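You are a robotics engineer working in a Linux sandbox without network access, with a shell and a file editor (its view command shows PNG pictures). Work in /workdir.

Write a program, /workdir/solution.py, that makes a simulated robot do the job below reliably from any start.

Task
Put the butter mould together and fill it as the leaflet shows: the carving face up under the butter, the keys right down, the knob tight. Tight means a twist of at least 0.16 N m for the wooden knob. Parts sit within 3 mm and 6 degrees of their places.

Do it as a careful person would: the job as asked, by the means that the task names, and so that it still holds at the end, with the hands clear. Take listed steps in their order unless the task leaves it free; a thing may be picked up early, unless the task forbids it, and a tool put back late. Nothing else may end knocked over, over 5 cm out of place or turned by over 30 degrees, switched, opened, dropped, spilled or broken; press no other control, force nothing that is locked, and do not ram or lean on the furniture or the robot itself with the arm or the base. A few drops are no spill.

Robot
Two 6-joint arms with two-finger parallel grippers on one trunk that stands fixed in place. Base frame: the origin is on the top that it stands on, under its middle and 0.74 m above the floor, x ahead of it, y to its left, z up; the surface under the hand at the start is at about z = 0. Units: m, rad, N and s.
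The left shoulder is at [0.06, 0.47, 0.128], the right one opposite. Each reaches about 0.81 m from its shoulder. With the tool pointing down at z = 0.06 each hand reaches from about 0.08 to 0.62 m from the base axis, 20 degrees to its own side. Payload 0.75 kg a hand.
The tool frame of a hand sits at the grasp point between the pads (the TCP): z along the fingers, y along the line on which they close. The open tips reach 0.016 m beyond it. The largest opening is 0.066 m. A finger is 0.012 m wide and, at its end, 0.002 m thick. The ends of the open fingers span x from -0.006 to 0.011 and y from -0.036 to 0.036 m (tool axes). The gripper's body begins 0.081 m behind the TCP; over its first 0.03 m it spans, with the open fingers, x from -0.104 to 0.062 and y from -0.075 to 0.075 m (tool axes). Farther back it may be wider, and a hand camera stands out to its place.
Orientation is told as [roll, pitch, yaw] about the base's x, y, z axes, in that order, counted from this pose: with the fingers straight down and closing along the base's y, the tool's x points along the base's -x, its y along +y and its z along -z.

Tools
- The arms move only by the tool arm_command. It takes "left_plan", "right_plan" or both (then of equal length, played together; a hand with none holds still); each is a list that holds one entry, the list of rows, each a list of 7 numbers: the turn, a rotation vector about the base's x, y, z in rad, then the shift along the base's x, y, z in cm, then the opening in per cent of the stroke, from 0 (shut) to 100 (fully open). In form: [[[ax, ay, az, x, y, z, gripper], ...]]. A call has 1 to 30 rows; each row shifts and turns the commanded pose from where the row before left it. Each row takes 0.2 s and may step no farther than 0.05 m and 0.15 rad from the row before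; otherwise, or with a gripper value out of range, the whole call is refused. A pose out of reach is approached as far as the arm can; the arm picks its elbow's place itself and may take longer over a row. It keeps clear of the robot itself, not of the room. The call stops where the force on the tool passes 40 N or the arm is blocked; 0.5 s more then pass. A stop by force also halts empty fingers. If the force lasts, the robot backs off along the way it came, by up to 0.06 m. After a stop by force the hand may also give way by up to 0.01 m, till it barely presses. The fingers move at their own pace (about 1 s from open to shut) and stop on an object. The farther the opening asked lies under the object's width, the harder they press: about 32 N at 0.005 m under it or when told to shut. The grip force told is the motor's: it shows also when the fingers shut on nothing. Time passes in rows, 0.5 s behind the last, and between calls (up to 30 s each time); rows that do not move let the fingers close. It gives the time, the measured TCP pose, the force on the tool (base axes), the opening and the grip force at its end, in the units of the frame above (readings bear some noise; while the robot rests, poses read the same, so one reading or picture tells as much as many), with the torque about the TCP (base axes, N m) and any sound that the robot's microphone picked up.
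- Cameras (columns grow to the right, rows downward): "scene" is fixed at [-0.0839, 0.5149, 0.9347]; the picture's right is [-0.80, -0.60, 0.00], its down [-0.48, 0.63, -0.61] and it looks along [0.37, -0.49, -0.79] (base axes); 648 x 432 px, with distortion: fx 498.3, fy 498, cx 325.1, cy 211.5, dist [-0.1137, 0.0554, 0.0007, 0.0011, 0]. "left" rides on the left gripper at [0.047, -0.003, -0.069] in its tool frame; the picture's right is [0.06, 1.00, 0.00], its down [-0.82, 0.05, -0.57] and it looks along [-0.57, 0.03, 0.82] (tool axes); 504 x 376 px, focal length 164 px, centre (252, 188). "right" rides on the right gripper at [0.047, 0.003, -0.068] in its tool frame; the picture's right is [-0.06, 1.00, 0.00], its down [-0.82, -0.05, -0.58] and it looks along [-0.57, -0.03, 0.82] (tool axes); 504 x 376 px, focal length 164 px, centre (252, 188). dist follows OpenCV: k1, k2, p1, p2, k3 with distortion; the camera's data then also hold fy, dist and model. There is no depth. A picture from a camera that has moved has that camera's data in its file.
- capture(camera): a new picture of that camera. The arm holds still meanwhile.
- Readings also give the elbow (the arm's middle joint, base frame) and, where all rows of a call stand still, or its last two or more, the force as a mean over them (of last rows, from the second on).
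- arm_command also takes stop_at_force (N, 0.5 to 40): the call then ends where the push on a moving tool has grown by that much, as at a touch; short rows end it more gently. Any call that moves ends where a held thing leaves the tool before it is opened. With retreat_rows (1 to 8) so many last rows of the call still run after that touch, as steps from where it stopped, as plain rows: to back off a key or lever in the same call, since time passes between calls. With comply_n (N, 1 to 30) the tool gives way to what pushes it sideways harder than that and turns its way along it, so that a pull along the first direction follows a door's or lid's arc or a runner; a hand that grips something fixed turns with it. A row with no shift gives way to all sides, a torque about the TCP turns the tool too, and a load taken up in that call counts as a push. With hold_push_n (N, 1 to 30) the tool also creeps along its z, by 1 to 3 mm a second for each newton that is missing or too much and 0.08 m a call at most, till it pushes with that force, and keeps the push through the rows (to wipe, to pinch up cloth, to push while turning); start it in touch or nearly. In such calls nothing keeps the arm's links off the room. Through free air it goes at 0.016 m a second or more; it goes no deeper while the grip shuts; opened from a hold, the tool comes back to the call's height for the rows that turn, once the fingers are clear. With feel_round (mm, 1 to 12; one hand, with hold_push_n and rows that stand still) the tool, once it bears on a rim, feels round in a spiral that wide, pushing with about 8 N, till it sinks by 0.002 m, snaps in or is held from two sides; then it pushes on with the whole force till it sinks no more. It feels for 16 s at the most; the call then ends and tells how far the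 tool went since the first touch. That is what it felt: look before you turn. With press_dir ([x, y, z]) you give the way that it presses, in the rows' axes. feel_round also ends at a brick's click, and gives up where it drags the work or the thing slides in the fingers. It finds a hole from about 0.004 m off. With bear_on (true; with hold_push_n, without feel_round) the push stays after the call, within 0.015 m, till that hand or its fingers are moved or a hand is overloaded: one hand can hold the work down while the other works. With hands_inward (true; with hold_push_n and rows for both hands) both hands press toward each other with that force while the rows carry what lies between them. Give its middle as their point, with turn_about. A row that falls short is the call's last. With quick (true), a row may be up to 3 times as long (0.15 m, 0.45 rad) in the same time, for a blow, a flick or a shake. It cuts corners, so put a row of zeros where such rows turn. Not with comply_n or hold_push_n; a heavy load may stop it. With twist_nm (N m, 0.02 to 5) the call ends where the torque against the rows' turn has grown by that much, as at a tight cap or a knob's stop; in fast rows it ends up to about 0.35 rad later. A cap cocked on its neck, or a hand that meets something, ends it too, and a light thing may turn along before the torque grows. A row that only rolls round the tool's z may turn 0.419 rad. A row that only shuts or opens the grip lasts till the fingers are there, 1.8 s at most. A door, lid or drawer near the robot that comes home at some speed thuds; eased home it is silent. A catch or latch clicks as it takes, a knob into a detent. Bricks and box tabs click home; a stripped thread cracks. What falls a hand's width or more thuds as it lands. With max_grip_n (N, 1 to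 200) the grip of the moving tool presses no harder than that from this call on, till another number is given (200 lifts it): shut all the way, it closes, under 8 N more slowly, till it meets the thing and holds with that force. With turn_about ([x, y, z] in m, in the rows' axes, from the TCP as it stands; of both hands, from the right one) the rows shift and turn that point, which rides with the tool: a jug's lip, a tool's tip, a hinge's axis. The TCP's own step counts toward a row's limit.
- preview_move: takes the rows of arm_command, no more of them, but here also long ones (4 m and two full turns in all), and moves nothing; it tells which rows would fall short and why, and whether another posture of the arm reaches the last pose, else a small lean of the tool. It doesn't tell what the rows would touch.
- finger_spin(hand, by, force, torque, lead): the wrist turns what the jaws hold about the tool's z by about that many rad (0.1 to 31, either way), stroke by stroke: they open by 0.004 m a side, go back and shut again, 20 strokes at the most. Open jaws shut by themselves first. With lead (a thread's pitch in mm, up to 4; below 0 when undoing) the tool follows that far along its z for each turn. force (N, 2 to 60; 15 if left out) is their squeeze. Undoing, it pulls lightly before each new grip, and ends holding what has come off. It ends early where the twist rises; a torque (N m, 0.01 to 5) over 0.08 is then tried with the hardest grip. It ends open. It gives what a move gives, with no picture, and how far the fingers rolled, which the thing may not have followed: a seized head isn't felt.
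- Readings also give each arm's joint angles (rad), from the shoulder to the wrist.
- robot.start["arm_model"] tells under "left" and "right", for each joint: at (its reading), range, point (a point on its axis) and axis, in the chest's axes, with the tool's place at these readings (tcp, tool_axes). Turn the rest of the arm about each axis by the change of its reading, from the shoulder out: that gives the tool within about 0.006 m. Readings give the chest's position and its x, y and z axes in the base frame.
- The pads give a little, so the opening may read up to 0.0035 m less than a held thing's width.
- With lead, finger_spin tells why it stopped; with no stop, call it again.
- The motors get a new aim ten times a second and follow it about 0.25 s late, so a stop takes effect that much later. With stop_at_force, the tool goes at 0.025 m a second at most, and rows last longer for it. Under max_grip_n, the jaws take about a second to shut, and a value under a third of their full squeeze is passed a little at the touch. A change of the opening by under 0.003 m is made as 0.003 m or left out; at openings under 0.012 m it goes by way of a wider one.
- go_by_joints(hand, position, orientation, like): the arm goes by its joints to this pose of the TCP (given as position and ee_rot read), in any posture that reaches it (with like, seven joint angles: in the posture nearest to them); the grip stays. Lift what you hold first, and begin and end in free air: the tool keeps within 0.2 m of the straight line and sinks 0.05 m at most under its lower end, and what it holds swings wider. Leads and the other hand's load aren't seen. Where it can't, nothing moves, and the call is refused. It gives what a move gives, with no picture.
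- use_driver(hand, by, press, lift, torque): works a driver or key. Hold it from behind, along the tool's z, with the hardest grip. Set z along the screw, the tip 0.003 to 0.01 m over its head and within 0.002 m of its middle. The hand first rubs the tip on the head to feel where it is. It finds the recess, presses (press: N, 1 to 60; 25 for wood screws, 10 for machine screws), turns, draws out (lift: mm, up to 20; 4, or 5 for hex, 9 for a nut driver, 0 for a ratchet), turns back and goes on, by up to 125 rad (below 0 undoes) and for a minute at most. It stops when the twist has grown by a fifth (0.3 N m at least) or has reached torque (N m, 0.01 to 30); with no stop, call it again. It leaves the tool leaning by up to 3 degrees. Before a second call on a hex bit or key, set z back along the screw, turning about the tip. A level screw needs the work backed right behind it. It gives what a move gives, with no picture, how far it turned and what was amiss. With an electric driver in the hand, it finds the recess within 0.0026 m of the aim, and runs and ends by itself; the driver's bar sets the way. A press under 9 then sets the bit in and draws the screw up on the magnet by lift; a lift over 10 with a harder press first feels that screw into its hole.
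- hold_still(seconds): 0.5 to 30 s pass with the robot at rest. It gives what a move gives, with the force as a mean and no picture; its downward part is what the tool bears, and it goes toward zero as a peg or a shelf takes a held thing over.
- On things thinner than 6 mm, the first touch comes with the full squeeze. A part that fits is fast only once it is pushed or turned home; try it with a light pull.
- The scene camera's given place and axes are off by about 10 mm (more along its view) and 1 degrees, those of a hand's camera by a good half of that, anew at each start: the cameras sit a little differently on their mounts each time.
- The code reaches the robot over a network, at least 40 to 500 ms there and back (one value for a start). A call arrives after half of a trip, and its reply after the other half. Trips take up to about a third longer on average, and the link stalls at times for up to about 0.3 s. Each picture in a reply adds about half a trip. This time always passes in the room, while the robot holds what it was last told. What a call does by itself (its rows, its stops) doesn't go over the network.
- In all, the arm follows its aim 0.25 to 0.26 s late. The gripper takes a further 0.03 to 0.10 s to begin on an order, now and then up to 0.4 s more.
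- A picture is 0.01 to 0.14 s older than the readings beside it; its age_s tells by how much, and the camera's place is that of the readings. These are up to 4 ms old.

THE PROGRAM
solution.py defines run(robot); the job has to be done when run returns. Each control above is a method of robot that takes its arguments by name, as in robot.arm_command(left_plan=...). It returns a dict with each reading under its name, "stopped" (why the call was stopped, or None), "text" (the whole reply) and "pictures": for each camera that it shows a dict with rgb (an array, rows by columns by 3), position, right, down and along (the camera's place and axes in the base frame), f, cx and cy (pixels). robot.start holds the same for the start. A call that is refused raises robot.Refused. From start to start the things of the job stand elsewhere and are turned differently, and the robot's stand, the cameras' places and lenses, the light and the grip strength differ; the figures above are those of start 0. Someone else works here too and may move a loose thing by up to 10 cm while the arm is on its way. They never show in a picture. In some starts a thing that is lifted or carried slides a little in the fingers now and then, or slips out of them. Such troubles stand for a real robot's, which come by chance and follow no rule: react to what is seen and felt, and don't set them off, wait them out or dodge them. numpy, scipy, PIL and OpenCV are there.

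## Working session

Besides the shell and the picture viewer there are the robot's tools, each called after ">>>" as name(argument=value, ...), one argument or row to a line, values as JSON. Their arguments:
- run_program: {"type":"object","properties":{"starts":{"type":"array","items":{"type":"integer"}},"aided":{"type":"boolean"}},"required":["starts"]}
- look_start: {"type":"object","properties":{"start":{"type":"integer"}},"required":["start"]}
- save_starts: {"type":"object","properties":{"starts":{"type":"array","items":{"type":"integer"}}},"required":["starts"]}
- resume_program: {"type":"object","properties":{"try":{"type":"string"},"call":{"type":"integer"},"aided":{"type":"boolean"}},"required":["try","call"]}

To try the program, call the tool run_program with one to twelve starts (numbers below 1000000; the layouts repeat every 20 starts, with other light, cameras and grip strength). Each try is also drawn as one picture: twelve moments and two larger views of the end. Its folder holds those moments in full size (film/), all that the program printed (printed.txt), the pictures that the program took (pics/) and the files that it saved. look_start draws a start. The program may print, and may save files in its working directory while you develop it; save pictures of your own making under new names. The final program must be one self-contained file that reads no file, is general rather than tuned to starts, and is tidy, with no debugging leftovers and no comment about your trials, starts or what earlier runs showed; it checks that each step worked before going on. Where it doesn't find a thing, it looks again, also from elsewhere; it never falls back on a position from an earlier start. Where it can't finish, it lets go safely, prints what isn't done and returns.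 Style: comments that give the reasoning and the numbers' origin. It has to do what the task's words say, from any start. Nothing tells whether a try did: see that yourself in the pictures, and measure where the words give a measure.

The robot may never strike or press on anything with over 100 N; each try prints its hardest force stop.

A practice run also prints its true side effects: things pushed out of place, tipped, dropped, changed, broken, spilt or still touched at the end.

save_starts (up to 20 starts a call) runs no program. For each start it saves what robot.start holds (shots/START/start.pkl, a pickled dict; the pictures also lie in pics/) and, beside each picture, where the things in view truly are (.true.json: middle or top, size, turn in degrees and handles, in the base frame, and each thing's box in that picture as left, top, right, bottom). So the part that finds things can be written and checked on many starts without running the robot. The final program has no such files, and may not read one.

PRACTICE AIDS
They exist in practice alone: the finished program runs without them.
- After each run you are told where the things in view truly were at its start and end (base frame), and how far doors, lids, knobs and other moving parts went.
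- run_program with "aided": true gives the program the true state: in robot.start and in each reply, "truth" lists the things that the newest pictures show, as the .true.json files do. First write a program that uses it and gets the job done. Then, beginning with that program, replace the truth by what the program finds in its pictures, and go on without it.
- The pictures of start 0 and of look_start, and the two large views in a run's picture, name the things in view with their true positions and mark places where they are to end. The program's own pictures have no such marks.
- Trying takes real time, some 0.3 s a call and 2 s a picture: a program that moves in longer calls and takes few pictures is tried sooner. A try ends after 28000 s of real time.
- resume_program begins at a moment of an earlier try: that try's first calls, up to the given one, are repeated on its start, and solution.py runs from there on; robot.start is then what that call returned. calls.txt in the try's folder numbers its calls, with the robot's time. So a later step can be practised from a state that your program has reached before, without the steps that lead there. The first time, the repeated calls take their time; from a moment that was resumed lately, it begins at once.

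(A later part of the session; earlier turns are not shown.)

```bash
cd /workdir; cat dev/g_job.py | tail -n +420; cat dev/g_models.py
```

```text
        """Led in askew, the board takes one tenon first; that end board then yields as it seeks the other.

        It is kept lightly pressed onto the plinth: if it rides 1 mm high, it prises up the end boards.
        """
        side, low = np.sign(seat[0, 3]), -1.5
        way = -side * X
        self.fetch(SIDE_BOARD, [[place(side * 82, 0, 30), place(side * 82, 0, 0), seat]], self.hands)
        hand = self.hand
        camera = seat @ hand.grasp @ hand.mount
        ends = sorted(self.seated(END_BOARD), key=lambda b: abs((b.seat - camera)[1, 3]))
        mortises = [end.seat[1, 3] * Y for end in ends]

        def facing(lead, depths, height=low):
            """The board's pose so many mm onto each tenon, and in line with the lead one."""
            tips = [apply(self.on_plinth(end), np.array([side * 64, 0, 40]) * MM) + depth * MM * way
                    for end, depth in zip(ends, depths)]
            yaw = -(tips[0] - tips[1])[0] / (mortises[0] - mortises[1])[1]
            return place(*tips[lead][:2] / MM, height, yaw) @ pose(-6 * MM * way - mortises[lead])

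        self.hover(lambda: facing(0, (-8, -16), 8))
        self.ground(facing(0, (-8, -16)))
        self.enter(lambda depth: facing(0, (depth, depth - 8)), way, [Y], mortises[0])
        self.enter(lambda depth: facing(1, (7.5 + depth / 3, depth)), way, [Y], mortises[1])
        self.trim = self.trim * X
        hand.grip(0, max_grip_n=10)  # in a light grip the board stays level by itself
        stalls = 0
        while stalls < 6:
            self.ground(self.held)
            # 18 mm at a time, in case the whole mould slides along.
            left = (seat - self.held)[:3, 3] @ way / MM
            depths = np.linspace(-left, min(18 - left, 1), 7 if left > 8 else 4)[1:]
            self.feed(lambda depth: lifted(shifted(seat, depth * MM * way), low), way, depths)
            self.watch(hand)
            before, left = left, (seat - self.held)[:3, 3] @ way / MM
            if left < 1 + 0.2 * stalls:
                return self.release(seat)
            if before - left < 6:  # let go for a moment, the boards drop back from wherever they have jammed
                stalls += 1
                hand.relax()
                board = hand.hand_off(self.plinth)
                hand.grip(hand.width + 8 * MM)
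                hand.move(board.T @ board.planned, pace=0.004)
                hand.take(board, 10)
        raise Trouble("the side board does not slide home")

    def ground(self, T):
        """Presses the load onto the plinth at T: it turns level in the fingers, and its height is known."""
        hand = self.hand
        self.bring(place(*T[:2, 3] / MM, -4, yaw_of(T)))
        tips = apply(hand.grasp, TIP)
        T = self.held @ pose(tips, rot(X * -np.arctan2(*self.held[2, 1:3]))) @ pose(-tips)
        T[2, 3] = PLINTH_TOP
        hand.load.T, hand.load.grounded = self.plinth.T @ T, True
        self.watch(hand)

    def drive_key(self, seat):
        """The key's flat side goes to the board; its tapered end lets it start 1 mm farther out."""
        self.fetch(KEY, [[lifted(seat, 45) @ pose(5 * MM * X), seat]], self.hands[::-1])
        board = min(self.seated(END_BOARD), key=lambda b: abs((b.seat - seat)[1, 3]))

        def in_slot(depth):
            slot = np.array([np.sign(seat[0, 3]) * 50.5, 0, 50 - depth]) * MM
            return pose(apply(self.on_plinth(board), slot), seat[:3, :3])

        self.hover(lambda: in_slot(-9) @ pose(4 * MM * X))
        # Seen end on, the key's depth is uncertain by 3 mm. It rubs in its slot, so it gets about 8 N.
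        self.enter(in_slot, -Z, [Y], needed=4.5)
        self.settle(in_slot(34), 7, 6)
        self.release(seat)

    def lead_into_mould(self, shape, half, wall, T):
        """Puts one end of a part in, clear of the wall, then moves it up to that wall and lowers the other.

        half is half its length, wall how far out that end is aimed (mm; the wall is at 50), T its goal.
        """
        def tipped(end, y, z, angle):
            return place(0, end * y, z) @ pose(R=rot(-end * angle * DEG * X)) @ pose(-end * half * MM * Y)

        routes = {end: [tipped(end, 44, RIM + 25, 8), tipped(end, 44, RIM - 6, 8), T] for end in (-1, 1)}
        end = 1 if self.fetch(shape, list(routes.values()), self.hands[::-1]) is routes[1] else -1
        self.hover(lambda: tipped(end, 44, RIM + 9, 8))
        self.enter(lambda depth: tipped(end, 44, RIM - depth, 8), -Z, [X], end * half * MM * Y)
        self.bring(tipped(end, wall, RIM - 6, 8), tipped(end, wall, RIM - 8, 0), pace=0.002)
        self.watch(self.hand)
        if apply(self.held, np.outer([-half, half], MM * Y))[:, 2].max() > place(0, 0, RIM - 3)[2, 3]:
            raise Trouble(f"an end of the {NAMES[shape]} has caught on the rim")

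    def put_butter(self, seat):
        """There is no room for the fingers in the mould, so the butter slides down the last 29 mm alone."""
        low = lifted(seat, 29)
        self.lead_into_mould(BUTTER, 48, 50.5, low)
        self.settle(low, 0, 7)
        self.release(seat, 4 * MM)
        # It bounces as it lands, and has 3 mm of play.
        butter = self.seated(BUTTER)[0]
        for _ in range(4):
            miss = -self.butter_offset(butter)
            if norm(miss) < 2 * MM:
                return
            self.drag(apply(butter.T, 38 * MM * Z), self.plinth.T[:3, :3] @ miss)

    def butter_offset(self, butter):
        """How far the butter lies from the middle of the mould, to about 0.5 mm.

        A wall's rim is easily taken for its edge, so the fit sets out from all four corners. Its round
        edges fade into the walls' shade: the fit errs by 0.4 mm, and shows 0.6 of an offset along y.
        """
        views, butter.local = self.inspect(self.hand), butter.seat
        guesses = [butter.T @ pose([x * MM, y * MM, 0]) for x in (-2.5, 2.5) for y in (-2, 2)]
        best_fit(butter, PLAY[BUTTER], views, [butter], 4, self.others(butter), guesses)
        return (butter.local[:3, 3] - 0.4 * MM) * [1, 1 / 0.6, 0]

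    def drag(self, top, step):
        """Presses the shut fingers on a thing's top with about 3 N, and slides it along by step."""
        hand = self.hand
        hand.grip(0)
        T = shifted(hand.T, top - apply(hand.T, TIP))
        hand.move(lifted(T, 12))
        self.look(hand)
        for depth in np.arange(-3, 8, 1.5):
            hand.move(lifted(T, -depth), pace=0.004)
            if depth > 1 and (hand.T - T)[2, 3] / MM + depth > 2.5:
                break
        # The arm's give and the pads' creep use up 2.5 mm of the stroke.
        hand.move(shifted(lifted(T, -depth), step + 2.5 * MM * unit(step)), pace=0.01)
        hand.shift(35 * MM * Z)

    def lay_presser(self, seat):
        self.lead_into_mould(PRESSER, 49, 51.5, seat)
        self.settle(seat, 1.5, 4)
        self.release(seat)

    def on_stud(self, height, turn=0.0):
        """The knob's pose so many mm above its seat, after this much of a stroke."""
        return lifted(self.stud, height - PITCH * turn / (2 * np.pi)) @ pose(yaw=-turn)

    def around(self, height, turn=0.0):
        return self.plinth.T @ self.on_stud(height, turn) @ UPRIGHT

    def stroke(self, height, *turns):
        self.hand.move(*[self.around(height, turn) for turn in np.linspace(*turns, 5)[1:]], pace=0.014)

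    def find_stud(self, seat):
        """The presser has 2 mm of play. Its edges are easily taken for the mould's, so only its boss is fitted."""
        presser = self.seated(PRESSER)[0]
        boss, hiding = Body(BOSS, self.plinth.T @ presser.seat), self.others(presser, self.hand.load)
        fit(self.views, [boss], {boss: spread([1, 1, 0.3], 0.1)}, 3, hiding)
        if accord(self.views, [boss], hiding) < 0.4:
            self.lose(presser)
            raise Trouble("the presser is not in its seat")
        return shifted(seat, self.on_plinth(boss)[:3, 3] * [1, 1, 0])

    def stand_up(self, knob):
        """Stands the knob up if it has toppled. From afar it looks much the same however it lies.

        Near the table the tool can tilt only about 50 degrees either way, so a knob that lies on its head
        is first laid on its side.
        """
        for _ in range(5):
            middle = apply(knob.T, KNOB.centre)
            views = self.look_round(self.empty_hands(middle)[0], middle, 0.07, [knob], sink=True)
            self.lose(knob)
            if not self.locate(knob, views, middle, 0.03):
                raise Trouble("the knob is not where it was")
            lean = np.arccos(knob.T[2, 2]) / DEG
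            if lean < 30:
                return
            if not (self.relocate(KNOB, 78, range(-134, -121, 2)) if lean > 135 else self.relocate(KNOB)):
                break
        raise Trouble("the knob cannot be stood up")

    def screw_knob(self, seat):
        """The wrist turns the knob, so a hand must stand upright over the stud: the one that stretches less."""
        knob, grasp = next(b for b in self.bodies if b.shape is KNOB), GRASPS[KNOB]
        routes = [[lifted(seat, z) @ pose(yaw=yaw * DEG) for z in (28, 8)] for yaw in range(0, 360, 30)]
        postures = [(h.solve(self.plinth.T @ T @ UPRIGHT), h, T) for h in self.hands for T, _ in routes]
        if all(q is None for q, _, _ in postures):
            raise Trouble("no hand reaches over the stud")
        q, hand, above = max(postures, key=lambda p: 0 if p[0] is None else p[0][2])
        start = pose(yaw=yaw_of(above) + TURN / 2 - hand.sign * q[5])
        self.stud = self.find_stud(seat) @ start
        if knob.seat is None:
            if not self.left.load and not self.right.load:
                self.stand_up(knob)
            self.fetch(KNOB, routes, [hand], [0])
            # The knob is round, so it may count as turned any way in the fingers.
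            knob.local = knob.local @ pose(yaw=-yaw_of(UPRIGHT @ knob.local))
            hand.travel(self.around(36), self.ceiling, sink=False)
            self.views.append(self.watch(hand))
            self.stud = self.find_stud(seat) @ start
            self.hover(lambda: self.on_stud(21))
            # The stud is 11.3 mm long, and the knob slides down to 7 mm before the thread takes.
            self.enter(lambda depth: self.on_stud(11.3 - depth), -Z, [X, Y], needed=2.5, proof=self.takes_thread)
            hand.relax()
            hand.hand_off(self.plinth)
            knob.seat = knob.local = self.on_stud(7, TURN)
            hand.grip(grasp.opening)
            hand.roll(-TURN)
        else:
            self.use(hand)
            hand.opening = grasp.opening
            hand.travel(self.around(40), self.ceiling)
        for _ in range(12):
            self.watch(hand)
            height = (knob.local - seat)[2, 3] / MM
            self.poise(self.around(height))
            # A light grip slips at about 0.15 N m, should the knob get to its seat early.
            hand.grip(0, max_grip_n=12 if height > 1.5 else 30)
            if hand.width < grasp.width - 5 * MM:
                self.lose(knob)
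                raise Trouble("the knob is not on the stud")
            if height > 1.5:
                hand.roll(TURN)
            elif self.tighten():
                knob.seat = knob.local = seat
                hand.grip(grasp.opening)
                hand.back_off()
                return self.review([self.watch(hand)], knob)
            knob.seat = knob.local = self.on_stud(max(height, 1), TURN)
            hand.grip(grasp.opening)
            hand.roll(-TURN)
        raise Trouble("the knob does not get tight")

    def poise(self, T):
        """Brings the open hand to rest at T. Once it grips, any shift of it would drag the loose presser along."""
        hand, trim = self.hand, ORIGIN
        hand.sync()
        for _ in range(5):
            hand.move(shifted(T, trim))
            hand.relax()
            miss = (T - hand.T)[:3, 3]
            if norm(miss[:2]) < 1.3 * MM and abs(miss[2]) < 3 * MM:
                return
            trim = np.clip(trim + 0.4 * miss, -3 * MM, 3 * MM)

    def takes_thread(self):
        """Gives the held knob a stroke, and tells by its place whether the thread has taken.

        It then is 6 mm above its seat. On the stud's top it gets to 8.5 mm, as the butter gives under the
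        push. In doubt it is unscrewed with a light pull, or it might lift the presser out of the mould.
        """
        hand = self.hand
        height = 6.5 + (hand.grasp - UPRIGHT)[2, 3] / MM
        self.stroke(height, 0, TURN)
        self.watch(hand)
        off = (self.held - self.stud)[:3, 3] / MM
        if off[2] < 7.3 and norm(off[:2]) < 3:
            return True
        self.stroke(height + 2.5, TURN, -0.3)
        return False

    def tighten(self):
        """Turns the knob step by step through one stroke, and tells whether it has got tight.

        On its seat the knob takes 0.7 N m more for each rad. The reading includes 0.04 N m of friction
        in the wrist and has as much noise, so three readings must show 0.26 N m on average.
        """
        turn, twists = 0.0, [0.0] * 3
        while turn < TURN - 0.2:
            step = 0.2 if twists[-1] < 0.12 else 0.04
            turn += step
            self.hand.roll(step)
            twists.append(self.hand.twist)
            # A weak grip may slip sooner, and a little less is still tight.
            if np.mean(twists[-3:]) > 0.26 or (len(twists) > 15 and np.mean(twists[-15:]) > 0.21):
                return True
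        return False

    def leave(self):
        """Puts back whatever is still held, and takes both hands away."""
        with contextlib.suppress(Trouble):
            self.put_back()
        for hand in sorted(self.hands, key=lambda h: h is not self.hand):
            with contextlib.suppress(Trouble):
                self.park(hand)


def run(robot):
    job, troubles = Job(robot), []
    # Each new try begins with backing off and looking. The same trouble five times running is hopeless.
    while len(troubles) < 20 and not (len(troubles) >= 5 and len(set(troubles[-5:])) == 1):
        try:
            if troubles:
                job.recover()
            while job.advance():
                pass
            break
        except Trouble as trouble:
            troubles.append(str(trouble))
            print(f"Trouble: {trouble}.")
    else:
        with contextlib.suppress(Trouble):
            job.recover()
    job.leave()
    missing = [NAMES[shape] for shape, _, _ in job.due()]
    print(f"Not done: {', '.join(missing)}." if missing else "The mould is together and filled, and the knob is tight.")


# ---------------------------------------------------------------- the kit
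# Sizes in mm, measured in close pictures. Each part's origin is the middle of its underside,
# and its axes are those that it has in the finished mould, whose length runs along y.

SLOT_Y = 59.0
PLINTH = Shape(box(90, 110, (0, 22)),
               marks=[e for s in (-1, 1) for e in rectangle(28.6, (s * SLOT_Y - 9.6, s * SLOT_Y + 9.6), 22)])


def _end_board():
    pieces = [box(28, 9, (0, 70))]
    for s in (-1, 1):
        z = (29, 50)
        pieces += [box((s * 28, s * 39), 9, z), box((s * 55, s * 64), 9, z),
                   box((s * 39, s * 55), (4, 9), z), box((s * 39, s * 55), (-9, -4), z)]
    return Shape(*pieces)


def _side_board():
    pieces = [box(6, 90, (0, 20)), box(6, 90, (43, 62)), box(6, 49.4, (20, 43))]
    return Shape(*pieces, *[box(6, (s * 68.6, s * 90), (20, 43)) for s in (-1, 1)])


END_BOARD, SIDE_BOARD = _end_board(), _side_board()
KEY = Shape(slab([(-7.2, 0), (0, 0), (3.5, 8.5), (3.5, 34.5), (-9.5, 34.5), (-9.5, 8.5)], 3.25),
            slab([(-9.5, 34.5), (9.5, 34.5), (9.5, 66.5), (8, 70), (4, 72), (-9.5, 72)], 3.25))
# The carving is a flower between two sprays of leaves; the block matches well only with that face up.
_PETALS = [oval(11.55 * np.cos(a * DEG), 11.55 * np.sin(a * DEG), 12, 7.5, 2.7, a) for a in range(0, 360, 45)]
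_LEAVES = [oval(s * 5.55, e * y, 12, 5.75, 2.1, s * e * 50)
           for s in (-1, 1) for e in (-1, 1) for y in (26.15, 33.2, 40.2)]
BLOCK = Shape(box(27.3, 49.4, (0, 12)), marks=[side for cut in _PETALS + _LEAVES for side in cut])
BUTTER = Shape(rounded(25.5, 48, 5.5, [(5.5, 0), (1.6, 1.6), (0, 5.5), (0, 32.5), (1.6, 36.4), (5.5, 38)]))
_BOSS = turned([(11, 12), (11, 32)]), turned([(3.6, 32), (3.6, 43.3)], 12)  # the presser's, with its stud
_FEET = oval(0, 0, 12, 11.2, 11.2, 0) + oval(0, 0, 32, 3.7, 3.7, 0)
PRESSER, BOSS = Shape(box(27, 49, (0, 12)), *_BOSS, marks=_FEET), Shape(*_BOSS, marks=_FEET)
KNOB = Shape(turned([(10.8, 0), (10.8, 8)]),
             turned([(10.8, 8), (17, 15), (17.9, 17), (17.9, 29), (16.9, 31), (14.8, 32.2), (7, 33)]),
             marks=oval(0, 0, 0, 4.1, 4.1, 0))
NAMES = {END_BOARD: "end board", BLOCK: "carved block", SIDE_BOARD: "side board", KEY: "key",
         BUTTER: "butter", PRESSER: "presser", KNOB: "knob"}
# One tray holds the side boards between rails; the other has holders for the keys and a sheet of paper.
RAILS = [(-100, 70), (-15, 70)]
HOLDERS = [(-112.3, y) for y in (125.1, 65.1, 5.1, -54.9)]
_TRAY = rounded(165, 175, 10, [(0, 0), (0, 10)])
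MOULD_TRAY = Shape(_TRAY, *[box((x + s * 6.5, x + s * 13), (y - 40, y + 40), (10, 22))
                            for x, y in RAILS for s in (-1, 1)])
BUTTER_TRAY = Shape(_TRAY, *[box((x - 15.2, x + 8.7), (y - 9.7, y + 9.7), (10, 32)) for x, y in HOLDERS],
                    marks=rectangle((-40, 45.7), (24.4, 150.5), 10))
LEAFLET = Shape(slab([(0, 0), (124, 265), (193, 0)], 210))
TRUNK = Body(Shape(turned([(55, 0), (55, 500)], 12)), np.eye(4))  # the robot's own post and its foot


# The gripper, in the tool's axes. The fingers were measured in the hands' pictures, with y counted
# from their gripping faces; they lean inward and touch a thing only with the last few mm.
TIP = np.array([3.2, 0, 16.3]) * MM  # between the middles of the fingers' ends
STROKE = 66 * MM


def _fingers(*pieces):
    return [Shape(*[np.vstack(p) * [1, s, 1] for p in pieces]) for s in (-1, 1)]


_END = box((-1.7, 8.2), (0, 1.55), (16.3, 16.3))
FINGERTIPS = _fingers([_END, box((-18.3, 17.4), (4.5, 22.1), (-30, -30))])
FINGERS = _fingers([_END, box((-29, 23.4), (7.5, 35.4), (-60, -60))],
                   [box((-22, 21), (6, 27), (-40, -40)), box((-29, 26), (7, 45), (-47, -80))])
# The gripper's body as the robot's description gives it, and a 42 mm housing behind the camera's lens.
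PALM = Shape(box((-104, 62), 75, (-160, -81)),
             slab([(64, -57), (30, -81), (43, -100), (77, -76)], 24))
```

```bash
cd /workdir; cat dev/g_vision.py; cat dev/lk.py | head -40; cat dev/lib.py
```

```text
# ---------------------------------------------------------------- fitting shapes to pictures

class View(Placed):
    """A hand camera's picture; T is the camera's pose (right, down, along), which fits refine."""

    def __init__(self, picture):
        self.f, self.centre = picture["f"], np.array([picture["cx"], picture["cy"]]) - 0.5
        axes = np.array([picture["right"], picture["down"], picture["along"]]).T
        self.T = self.told = pose(picture["position"], Rotation.from_matrix(axes).as_matrix())
        self.load(np.asarray(picture["rgb"]))

    def load(self, rgb):
        self.rgb, self.size = rgb, np.array(rgb.shape[1::-1])
        self.blind = np.zeros(rgb.shape[:2], bool)  # where the fingers are
        # Wood on wood differs more in hue than in brightness, so the hue counts extra.
        mix = np.array([[1 / 3, 1 / 3, 1 / 3], [0.9, -0.9, 0], [0.45, 0.45, -0.9]], np.float32)
        colour = cv2.GaussianBlur(rgb.astype(np.float32) @ mix.T, (0, 0), 0.7)
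        self.gx = cv2.Scharr(colour, cv2.CV_32F, 1, 0) / 32
        self.gy = cv2.Scharr(colour, cv2.CV_32F, 0, 1) / 32

    def project(self, points):
        local = (points - self.T[:3, 3]) @ self.T[:3, :3]
        depth = np.maximum(local[..., 2:], 1e-4)
        return self.f * local[..., :2] / depth + self.centre, local[..., 2]

    def rays(self, uv):
        return np.c_[(uv - self.centre) / self.f, np.ones(len(uv))] @ self.T[:3, :3].T

    def shows(self, uv, depth):
        inside = (uv > 3) & (uv < self.size - 4)
        inside = inside[..., 0] & inside[..., 1] & (depth > 0.015)
        pixel = np.where(inside[..., None], uv + 0.5, 0).astype(int)
        return inside & ~self.blind[pixel[..., 1], pixel[..., 0]]

    def covered(self, bodies):
        """Which pixels look at one of these bodies, which are close to the camera."""
        v, u = np.mgrid[1:self.size[1]:3, 1:self.size[0]:3]
        eye, rays = self.T[:3, 3], self.rays(np.c_[u.ravel(), v.ravel()])
        hidden = np.any([body.hides(eye, eye + 0.3 * rays) for body in bodies], axis=0)
        hidden = cv2.resize(hidden.reshape(u.shape).astype(np.float32), tuple(self.size)) > 0.3
        return cv2.dilate(hidden.astype(np.uint8), np.ones((3, 3))) > 0

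    def contrast(self, uv):
        """A function that tells, for the normals (nx, ny) of edges at these pixels, how clearly they show.

        That is the colour's slope across the edge, less a part of its slope along it.
        """
        where = uv.astype(np.float32)
        gx, gy = (cv2.remap(g, where, None, cv2.INTER_LINEAR) for g in (self.gx, self.gy))
        xx, xy, yy = (np.einsum("...c,...c", a, b) for a, b in ((gx, gx), (gx, gy), (gy, gy)))
        return lambda nx, ny: np.sqrt(np.maximum((xx - yy) * (nx * nx - ny * ny) + 4 * xy * nx * ny, 0)
                                      / (nx * nx + ny * ny + 1e-12))


class Edges:
    """The edge points of a body that a view shows, about `spacing` pixels apart."""

    def __init__(self, view, body, others=(), spacing=2.5):
        self.view, self.body = view, body
        s, T, eye = body.shape, body.T, view.T[:3, 3]
        to_eye = apply(inv(T), eye) - s.points
        front1, front2 = (s.n1 * to_eye).sum(1) > 0, (s.n2 * to_eye).sum(1) > 0
        index = np.flatnonzero((front1 != front2) | (front1 & s.crease))
        uv, depth = view.project(apply(T, s.points[index]))
        step = view.project(apply(T, s.points[index] + s.steps[index]))[0] - uv
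        shown = view.shows(uv, depth)
        length = np.cumsum(np.linalg.norm(step, axis=1) * shown)
        keep = np.flatnonzero(shown & (np.diff(np.floor(length / spacing), prepend=0) > 0))
        for other in (body, *others):
            if len(keep):
                keep = keep[~other.hides(eye, apply(T, s.points[index[keep]]))]
        self.index, self.uv = index[keep], uv[keep]
        self.local = s.points[self.index]
        self.normal = unit(step[keep] @ np.array([[0.0, 1], [-1, 0]]))
        self.outline = (front1 != front2)[self.index]

    def __len__(self):
        return len(self.index)

    def search(self, reach):
        """Notes up to four places across each edge point where the picture has an edge."""
        offsets = np.arange(-reach - 1, reach + 1.1, 0.5)
        uv = self.uv[:, None] + offsets[:, None] * self.normal[:, None]
        c = self.view.contrast(uv)(self.normal[:, :1], self.normal[:, 1:])
        before, peak, after = c[:, :-2], c[:, 1:-1], c[:, 2:]
        is_peak = (peak > before) & (peak >= after) & self.view.shows(uv[:, 1:-1], np.ones(peak.shape))
        place = offsets[1:-1] + 0.25 * (after - before) / np.maximum(2 * peak - before - after, 1e-6)
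        # Grain and noise give slopes of 1 to 2 grey levels a pixel, true edges 4 and more.
        weight = is_peak * peak ** 2 / (peak ** 2 + 4.0 ** 2) * (1 + peak / 20)
        best = np.argsort(-weight, axis=1)[:, :4]
        self.found, self.weight = (np.take_along_axis(a, best, 1) for a in (place, weight))

    def misses(self, sigma):
        """For each point: how far (px) the picture's edge lies off, and how surely it is that edge."""
        world = apply(self.body.T, self.local)
        uv, depth = self.view.project(world)
        off = self.found - ((uv - self.uv) * self.normal).sum(1)[:, None]
        share = self.weight * np.exp(-0.5 * (off / sigma) ** 2)
        total = share.sum(1) + 1e-9
        # How the point moves along its normal as it is shifted in the base frame.
        lean = -((uv - self.view.centre) * self.normal).sum(1)
        slope = np.c_[self.view.f * self.normal, lean] / depth[:, None] @ self.view.T[:3, :3].T
        return (share * off).sum(1) / total, total / (total + 0.2), slope, world


def evidence(views, bodies, hiding=()):
    """The bodies' edge points in view, and for each how surely the picture has an edge within about a pixel."""
    points, sure = [np.zeros((0, 3))], [np.zeros(0)]
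    for view in views:
        for body in bodies:
            edges = Edges(view, body, [o for o in (*bodies, *hiding) if o is not body])
            if len(edges):
                edges.search(2)
                points.append(apply(body.T, edges.local))
                sure.append(edges.misses(0.8)[1])
    return np.vstack(points), np.concatenate(sure)


def matches(views, bodies, hiding=()):
    return evidence(views, bodies, hiding)[1]


def support(views, bodies, hiding=(), few=10):
    """The share of edge points that match. A few prove nothing, so as many misses are added."""
    sure = matches(views, bodies, hiding)
    return float(sure.sum() / (len(sure) + few))


def fit(views, bodies, free, reach=6, hiding=(), guess=None):
    """Moves the free views and bodies till the bodies' edges lie on those of the pictures.

    free maps each to the covariance of its present pose. reach is how far off (px) the edges may
    lie. guess may map some to another pose to set out from. Returns the new covariances.
    """
    slot = {item: slice(6 * i, 6 * i + 6) for i, item in enumerate(free)}
    start = {item: copy.copy(item) for item in free}
    prior = block_diag(*map(np.linalg.inv, free.values()))
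    for item, T in (guess or {}).items():
        item.T = T
    for reach in np.geomspace(max(reach, 2), 2, int(np.log2(max(reach, 2)) + 0.5)):
        seen = [Edges(v, b, [o for o in (*bodies, *hiding) if o is not b], max(2.5, reach / 2))
                for v in views for b in bodies if v in free or b in free or b.carrier in free]
        seen = [e for e in seen if len(e)]
        for e in seen:
            e.search(reach)
        for sigma in np.geomspace(reach / 2, max(0.5, reach / 5), 4).repeat(2):
            H = prior.copy()
            g = prior @ np.concatenate([gap(start[item].T, item.T) for item in free])
            for e in seen:
                off, sure, slope, world = e.misses(sigma)
                J = np.zeros((len(e), len(prior)))
                for item, sign in ((e.body, 1), (e.body.carrier, 1), (e.view, -1)):
                    if item in slot:
                        J[:, slot[item]] = sign * np.c_[slope, np.cross(world - item.T[:3, 3], slope)]
                # Neighbouring points share their errors, so each counts as twice as noisy.
                weighted = J.T * (sure / (2 * sigma) ** 2)
                H += weighted @ J
                g += weighted @ off
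            step = np.linalg.solve(H, g)
            for item in free:
                item.T = nudged(item.T, step[slot[item]])
    covariance = np.linalg.inv(H)
    return {item: covariance[slot[item], slot[item]] for item in free}


def best_fit(item, doubt, views, bodies, reach, hiding=(), guesses=(), judge=support):
    """Fits one view or body from its present pose and from each guess. Returns its score and covariance."""
    start, tries = item.T, []
    for T in (start, *guesses):
        item.T = start
        after = fit(views, bodies, {item: doubt}, reach, hiding, {item: T})[item]
        tries.append((judge(views, bodies, hiding), item.T, after))
    score, item.T, after = max(tries, key=first)
    return score, after


def scatter(T, doubt, count):
    """Poses round T that are as widely spread as this covariance says."""
    return [nudged(T, step) for step in np.random.default_rng(0).multivariate_normal(np.zeros(6), doubt, count)]


def likely_poses(shape, views, centre, radius, rest, yaws, count, known=()):
    """The best poses of a shape within radius of centre, by how its level rims match edges.

    They differ from the pose rest by a level shift and a yaw. The pictures are laid onto the level of
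    each rim, where only things of that height line up in all. The places of known bodies are left out.
    """
    cell, turns = 2 * MM, 12
    points, steps = apply(rest, shape.points), shape.steps @ rest[:3, :3].T
    is_rim = (np.abs(shape.n1 @ rest[2, :3]) > 0.6) != (np.abs(shape.n2 @ rest[2, :3]) > 0.6)
    is_mark = (shape.n1 == shape.n2).all(1)
    rim = np.flatnonzero((is_rim | is_mark) & (np.abs(steps[:, 2]) < 1e-6))
    rim = rim[::max(1, len(rim) // 150)]
    margin = int(np.linalg.norm(points[:, :2], axis=1).max() / cell) + 2
    inner = int(radius / cell)
    axis = np.arange(-inner - margin, inner + margin + 1) * cell
    evidence = {}
    for level in np.unique(points[rim, 2].round(4)):
        ground = np.dstack(np.broadcast_arrays(centre[0] + axis[:, None], centre[1] + axis, level))
        total, weight = np.full((turns, *ground.shape[:2]), 0.1, np.float32), 1.0
        for view in views:
            uv, depth = view.project(ground)
            shown = cv2.erode(view.shows(uv, depth).astype(np.uint8), np.ones((5, 5)))
            along_x, along_y = ((view.project(ground + d * MM)[0] - uv).astype(np.float32) for d in (X, Y))
            weight, contrast = weight + shown, view.contrast(uv)
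            for k, angle in enumerate(np.arange(turns) * np.pi / turns):
                way = float(np.cos(angle)) * along_x + float(np.sin(angle)) * along_y
                c = contrast(way[..., 1], -way[..., 0])
                total[k] += cv2.dilate(c ** 2 / (c ** 2 + 6.0 ** 2), np.ones((3, 3))) * shown
        # Clutter has edges of all directions, so those that stand out from the others count most.
        evidence[level] = ((total - 0.5 * total.mean(0)) / weight).astype(np.float32)
    scores = np.zeros((len(yaws), 2 * inner + 1, 2 * inner + 1), np.float32)
    for score, yaw in zip(scores, yaws):
        for point, step in zip(apply(pose(yaw=yaw), points[rim]), steps[rim]):
            k = round((np.arctan2(step[1], step[0]) + yaw) * turns / np.pi) % turns
            i, j = margin + np.round(point[:2] / cell).astype(int)
            score += evidence[point[2].round(4)][k, i:i + len(score), j:j + len(score)]
    places = ground[margin:-margin, margin:-margin] * [1, 1, 0]
    for body in known:
        depth = body.depth(places.reshape(-1, 3) + Z * (points[:, 2].min() + 16 * MM))
        scores[:, depth.reshape(scores.shape[1:]) > -5 * MM] = -np.inf
    poses = []
    for _ in range(count):
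        k, i, j = np.unravel_index(scores.argmax(), scores.shape)
        poses.append(pose(places[i, j], yaw=yaws[k]) @ rest)
        scores[:, max(i - 5, 0):i + 6, max(j - 5, 0):j + 6] = -np.inf
    return poses
import subprocess,sys,re
# compact log: only load/true/bring essentials
o=subprocess.run(['python3','/workdir/dev/lg.py',*sys.argv[1:],'fine'],capture_output=True,text=True).stdout if 0 else None
import glob
f=glob.glob(f'/workdir/runs/{sys.argv[1]}/log.txt')[0];steps=sys.argv[2].split(',');on=False;out=[]
for l in open(f).read().split('\n'):
    m=re.search(r'===== (\d+)',l)
    if m: on=m.group(1) in steps
    if not on: continue
    l=re.sub(r'\[(\d+) \d+s\]',r'\1',l);l=re.sub(r' +',' ',l).replace('[ ','[').replace(' ]',']')
    if ' true ' not in l: l=re.sub(r"-?\d+\.\d\d+",lambda m:m.group(0) if m.string[m.end():m.end()+3] in (" at"," le"," to") else f"{float(m.group(0)):.1f}",l)
    else: l=re.sub(r'\[(.*?)\]',lambda m:'['+' '.join(str(round(float(x)*1000)) for x in m.group(1).split(','))+']',l)
    if ' left [' in l: l=l[:l.index(' left [')]
    l=re.sub(r'\.0\b|\.(?=[ \]])','',l).replace('-0 ','0 ').replace('-0]','0]')
    if l.startswith(' load'): l=' '+l.split()[1]+' '+l[l.index('tips'):] if 'load' not in sys.argv else l
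    if l.startswith(' ') and l.split()[0] in ('en','si','ke','ca','bu','pr','kn') and not ('parts' in sys.argv or l.split()[0] in sys.argv): continue
    if 'bring' in l: l=re.sub(r' now .*trim',' tr',l).replace('bring miss','b') if 'now' not in sys.argv else l
    if l.startswith(' ') and out and not l.startswith(' File'): out[-1]+=' |'+l
    else: out.append(l)
a=[x for x in sys.argv[3:] if ':' in x]
if 'looks' in sys.argv: out=[l for l in out if ' move ' not in l and ' travel ' not in l and ' b [' not in l]
if a: i,j=a[0].split(':');out=out[int(i) if i else None:int(j) if j else None]
print('\n'.join(l[:260] for l in out))
import pickle,sys,os
for _f in ('g_geom','g_shape','g_models','g_vision','g_hand','g_bench','g_job'):
  if os.path.exists(f'/workdir/dev/{_f}.py'):
    exec(compile(open(f'/workdir/dev/{_f}.py').read(),_f,'exec'))
from PIL import Image,ImageDraw
np.set_printoptions(linewidth=200,suppress=True,precision=2)
def truth_bodies(things):
    out=[]
    M={'mould plinth':PLINTH,'end board':END_BOARD,'side board':SIDE_BOARD,'walnut key':KEY,'carved block':BLOCK,'butter block':BUTTER,'presser plate':PRESSER,'wooden knob':KNOB,'mould board':MOULD_TRAY,'butter board':BUTTER_TRAY}
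    for t in things:
        if t['name'] in M:
            c=t['centre'];out.append(Body(M[t['name']],pose([c[0],c[1],t['foot_top_z'][0]],yaw=(t['yaw']+90)*DEG),t['name']))
    return out
def start_truth(s):
    import json
    return json.load(open(f'/workdir/shots/{s%20}/pics/000_scene.true.json'))['things']
def overlay(view,bodies,scale=2,crop=None,gamma=0.8,sp=2.5,blind=False):
    a=(255*(view.rgb/255.)**gamma).astype(np.uint8)
    if blind: a=np.where(view.blind[...,None],a//2+np.array([60,0,0],np.uint8),a)
    x0,y0,x1,y1=crop or (0,0,*view.size)
    im=Image.fromarray(a).crop((x0,y0,x1,y1)).resize((int((x1-x0)*scale),int((y1-y0)*scale)),Image.BICUBIC);d=ImageDraw.Draw(im)
    for b in bodies:
        e=Edges(view,b,[o for o in bodies if o is not b],sp)
        for (u,v) in (e.uv+0.5-[x0,y0])*scale: d.rectangle([u-0.5,v-0.5,u+0.5,v+0.5],fill=(0,255,255))
    return np.array(im)
def grid(ims,out='/workdir/pics/a.png',cols=2,labels=None):
    H=max(i.shape[0] for i in ims);W=max(i.shape[1] for i in ims)
    im=Image.new('RGB',(W*cols,H*((len(ims)+cols-1)//cols)))
    for i,a in enumerate(ims):
        p=Image.fromarray(a)
        if labels is not None: ImageDraw.Draw(p).text((4,4),str(labels[i]),fill=(255,255,0))
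        im.paste(p,((i%cols)*W,(i//cols)*H))
    im.save(out)
def dark_mask(v):
    g=cv2.GaussianBlur(v.rgb,(0,0),1.5).astype(int)
    m=((g.max(2)<75)&(g[...,0]-g[...,2]<12))|(g.max(2)<35)
    m=cv2.morphologyEx(m.astype(np.uint8),cv2.MORPH_OPEN,np.ones((7,7)))
    n,l=cv2.connectedComponents(m);keep=set(l[:,0])|set(l[:,-1])|set(l[-1]);keep.discard(0)
    return cv2.dilate(np.isin(l,list(keep)).astype(np.uint8),np.ones((7,7)))>0
def load_cams(runs=('007_start1','007_start15','007_start18')):
    out=[]
    for r in runs:
        P=pickle.load(open(f'/workdir/runs/{r}/cams.pkl','rb'));B=truth_bodies(start_truth(P['s']));V=[]
        for e in P['views']:
            v=View(e['pic']);v.T=e['T'];v.blind=dark_mask(v);v.hand=e['hand'];v.sharp=not(P['s']==18 and e['hand']=='left');V.append(v)
        out.append((B,V))
    return out
def ortho(items,o,a,b,ra,rb,px=6,top=6,lift=1.5,tick=10):
    """items: (view, body, all bodies); plane o+u*a+v*b in the body's frame (mm); seen from the side of a x b"""
    o,a,b=(np.array(t,float) for t in(o,a,b));n=np.cross(a,b)
    U,W=np.meshgrid(np.arange(ra[0],ra[1],1/px)+.5/px,np.arange(rb[1],rb[0],-1/px)-.5/px)
    L=(o+U[...,None]*a+W[...,None]*b)*MM;c=[]
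    for v,body,B in items:
        cen=apply(body.T,L.mean((0,1)));d=v.T[:3,3]-cen;cs=unit(d)@body.T[:3,:3]@n
        uv,dep=v.project(apply(body.T,L[::20,::20].reshape(-1,3)))
        if cs>0.25 and v.sharp and v.shows(uv,dep).mean()>0.6: c.append((cs**0.8/norm(d),v,body,B))
    c.sort(key=lambda t:-t[0]);acc=0;wt=1e-9
    for s,v,body,B in c[:top]:
        P=apply(body.T,L);uv,dep=v.project(P);im=cv2.remap(v.rgb.astype(np.float32),uv.astype(np.float32),None,cv2.INTER_CUBIC)
        w=v.shows(uv,dep).astype(np.float32);Ps=apply(body.T,L[::4,::4]+n*lift*MM);hid=np.zeros(Ps.shape[:2],bool)
        for ob in B:
            if ob.shape not in (MOULD_TRAY,BUTTER_TRAY) or body is ob: hid|=ob.hides(v.T[:3,3],Ps.reshape(-1,3)).reshape(hid.shape)
        w=w*(1.001-cv2.resize(hid.astype(np.float32),w.shape[::-1]))*s**4
        acc=acc+im*w[...,None];wt=wt+w
    im=np.clip(acc/wt[...,None],0,255);lo,hi=np.percentile(im,[0.5,99.5]);im=(255*np.clip((im-lo)/(hi-lo),0,1)**0.7).astype(np.uint8)
    p=Image.fromarray(im);d=ImageDraw.Draw(p)
    for u in range(int(np.ceil(ra[0]/tick))*tick,int(ra[1]),tick):
        d.text(((u-ra[0])*px+2,0),str(u),fill=(0,255,255))
        for w in range(int(np.ceil(rb[0]/tick))*tick,int(rb[1]),tick):
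            x,y=(u-ra[0])*px,(rb[1]-w)*px;d.line([x-2,y,x+2,y],fill=(0,255,255));d.line([x,y-2,x,y+2],fill=(0,255,255));d.text((0,y-5),str(w),fill=(0,255,255))
    return np.array(p)
class Fake:
    def __init__(s,start): s.start=start
def fake(s): return Fake(pickle.load(open(f'/workdir/shots/{s%20}/start.pkl','rb')))
def survey_data(run):
    P=pickle.load(open(f'/workdir/runs/{run}/log.pkl','rb'));H={s:Hand(Fake(P['start']),s) for s in('left','right')};V={'left':[],'right':[]}
    for e in P['log']:
        T=e['told'];v=View(dict(rgb=e['rgb'],f=e['f'],cx=252,cy=188,position=T[:3,3],right=T[:3,0],down=T[:3,1],along=T[:3,2]));v.q=e['q'];v.width=0.066;v.hand=H[e['side']];V[e['side']].append(v);H[e['side']].lenses=[e['lens']]
    return P,H,V
_src=open('/workdir/dev/x_dev.py').read()
exec(_src[_src.index('import pickle'):_src.index('def install')])
import glob
def rundir(run):
    run=str(run)
    return run if os.path.isdir(run) else (glob.glob(f'/workdir/runs/{run}')+glob.glob(f'/workdir/runs/{run}*'))[0]
def load_views(run):
    out=[]
    for e in loads(open(rundir(run)+'/views.pkl','rb').read()):
        T=e['told'];v=View(dict(rgb=e['rgb'],f=e['f'],cx=252,cy=188,position=T[:3,3],right=T[:3,0],down=T[:3,1],along=T[:3,2]))
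        v.T=e['T'];v.q=e['q'];v.width=e['width'];v.e=e;v.blind=np.unpackbits(e['blind']).reshape(v.blind.shape)>0
        v.bodies=[Body(*b) for b in e['bodies']];v.score=1;out.append(v)
    return out
def load_job(run,i): return loads(pickle.load(open(rundir(run)+'/checks.pkl','rb'))[i][1])
def finger_blind(v):
    h=Hand.__new__(Hand);h.lens=v.e['mount'];h.errors=np.zeros(15);h.mask(v)
def plot(series,w=640,h=260,title='',xy=False):
    im=Image.new('RGB',(w,h),'white');d=ImageDraw.Draw(im);cols=['red','blue','green','orange','purple','black']
    S=[(np.asarray(s[0],float),np.asarray(s[1],float)) if xy else (np.arange(len(s)),np.asarray(s,float)) for s in series]
    x0,x1=min(s[0].min() for s in S),max(s[0].max() for s in S);y0,y1=min(s[1].min() for s in S),max(s[1].max() for s in S)
    f=lambda x,y:(35+(x-x0)/(x1-x0+1e-9)*(w-45),h-15-(y-y0)/(y1-y0+1e-9)*(h-30))
    for y in np.linspace(y0,y1,5): d.line([f(x0,y),f(x1,y)],fill=(220,220,220));d.text((0,f(x0,y)[1]-5),f'{y:.1f}',fill='black')
    for x in np.linspace(x0,x1,5): d.text((f(x,y0)[0]-12,h-12),f'{x:.1f}',fill='black')
    for (x,y),c in zip(S,cols*5):
        P=[f(a,b) for a,b in zip(x,y)];d.line(P,fill=c)
        for p in P: d.rectangle([p[0]-1,p[1]-1,p[0]+1,p[1]+1],fill=c)
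    d.text((50,0),title,fill='black');return np.array(im)
```

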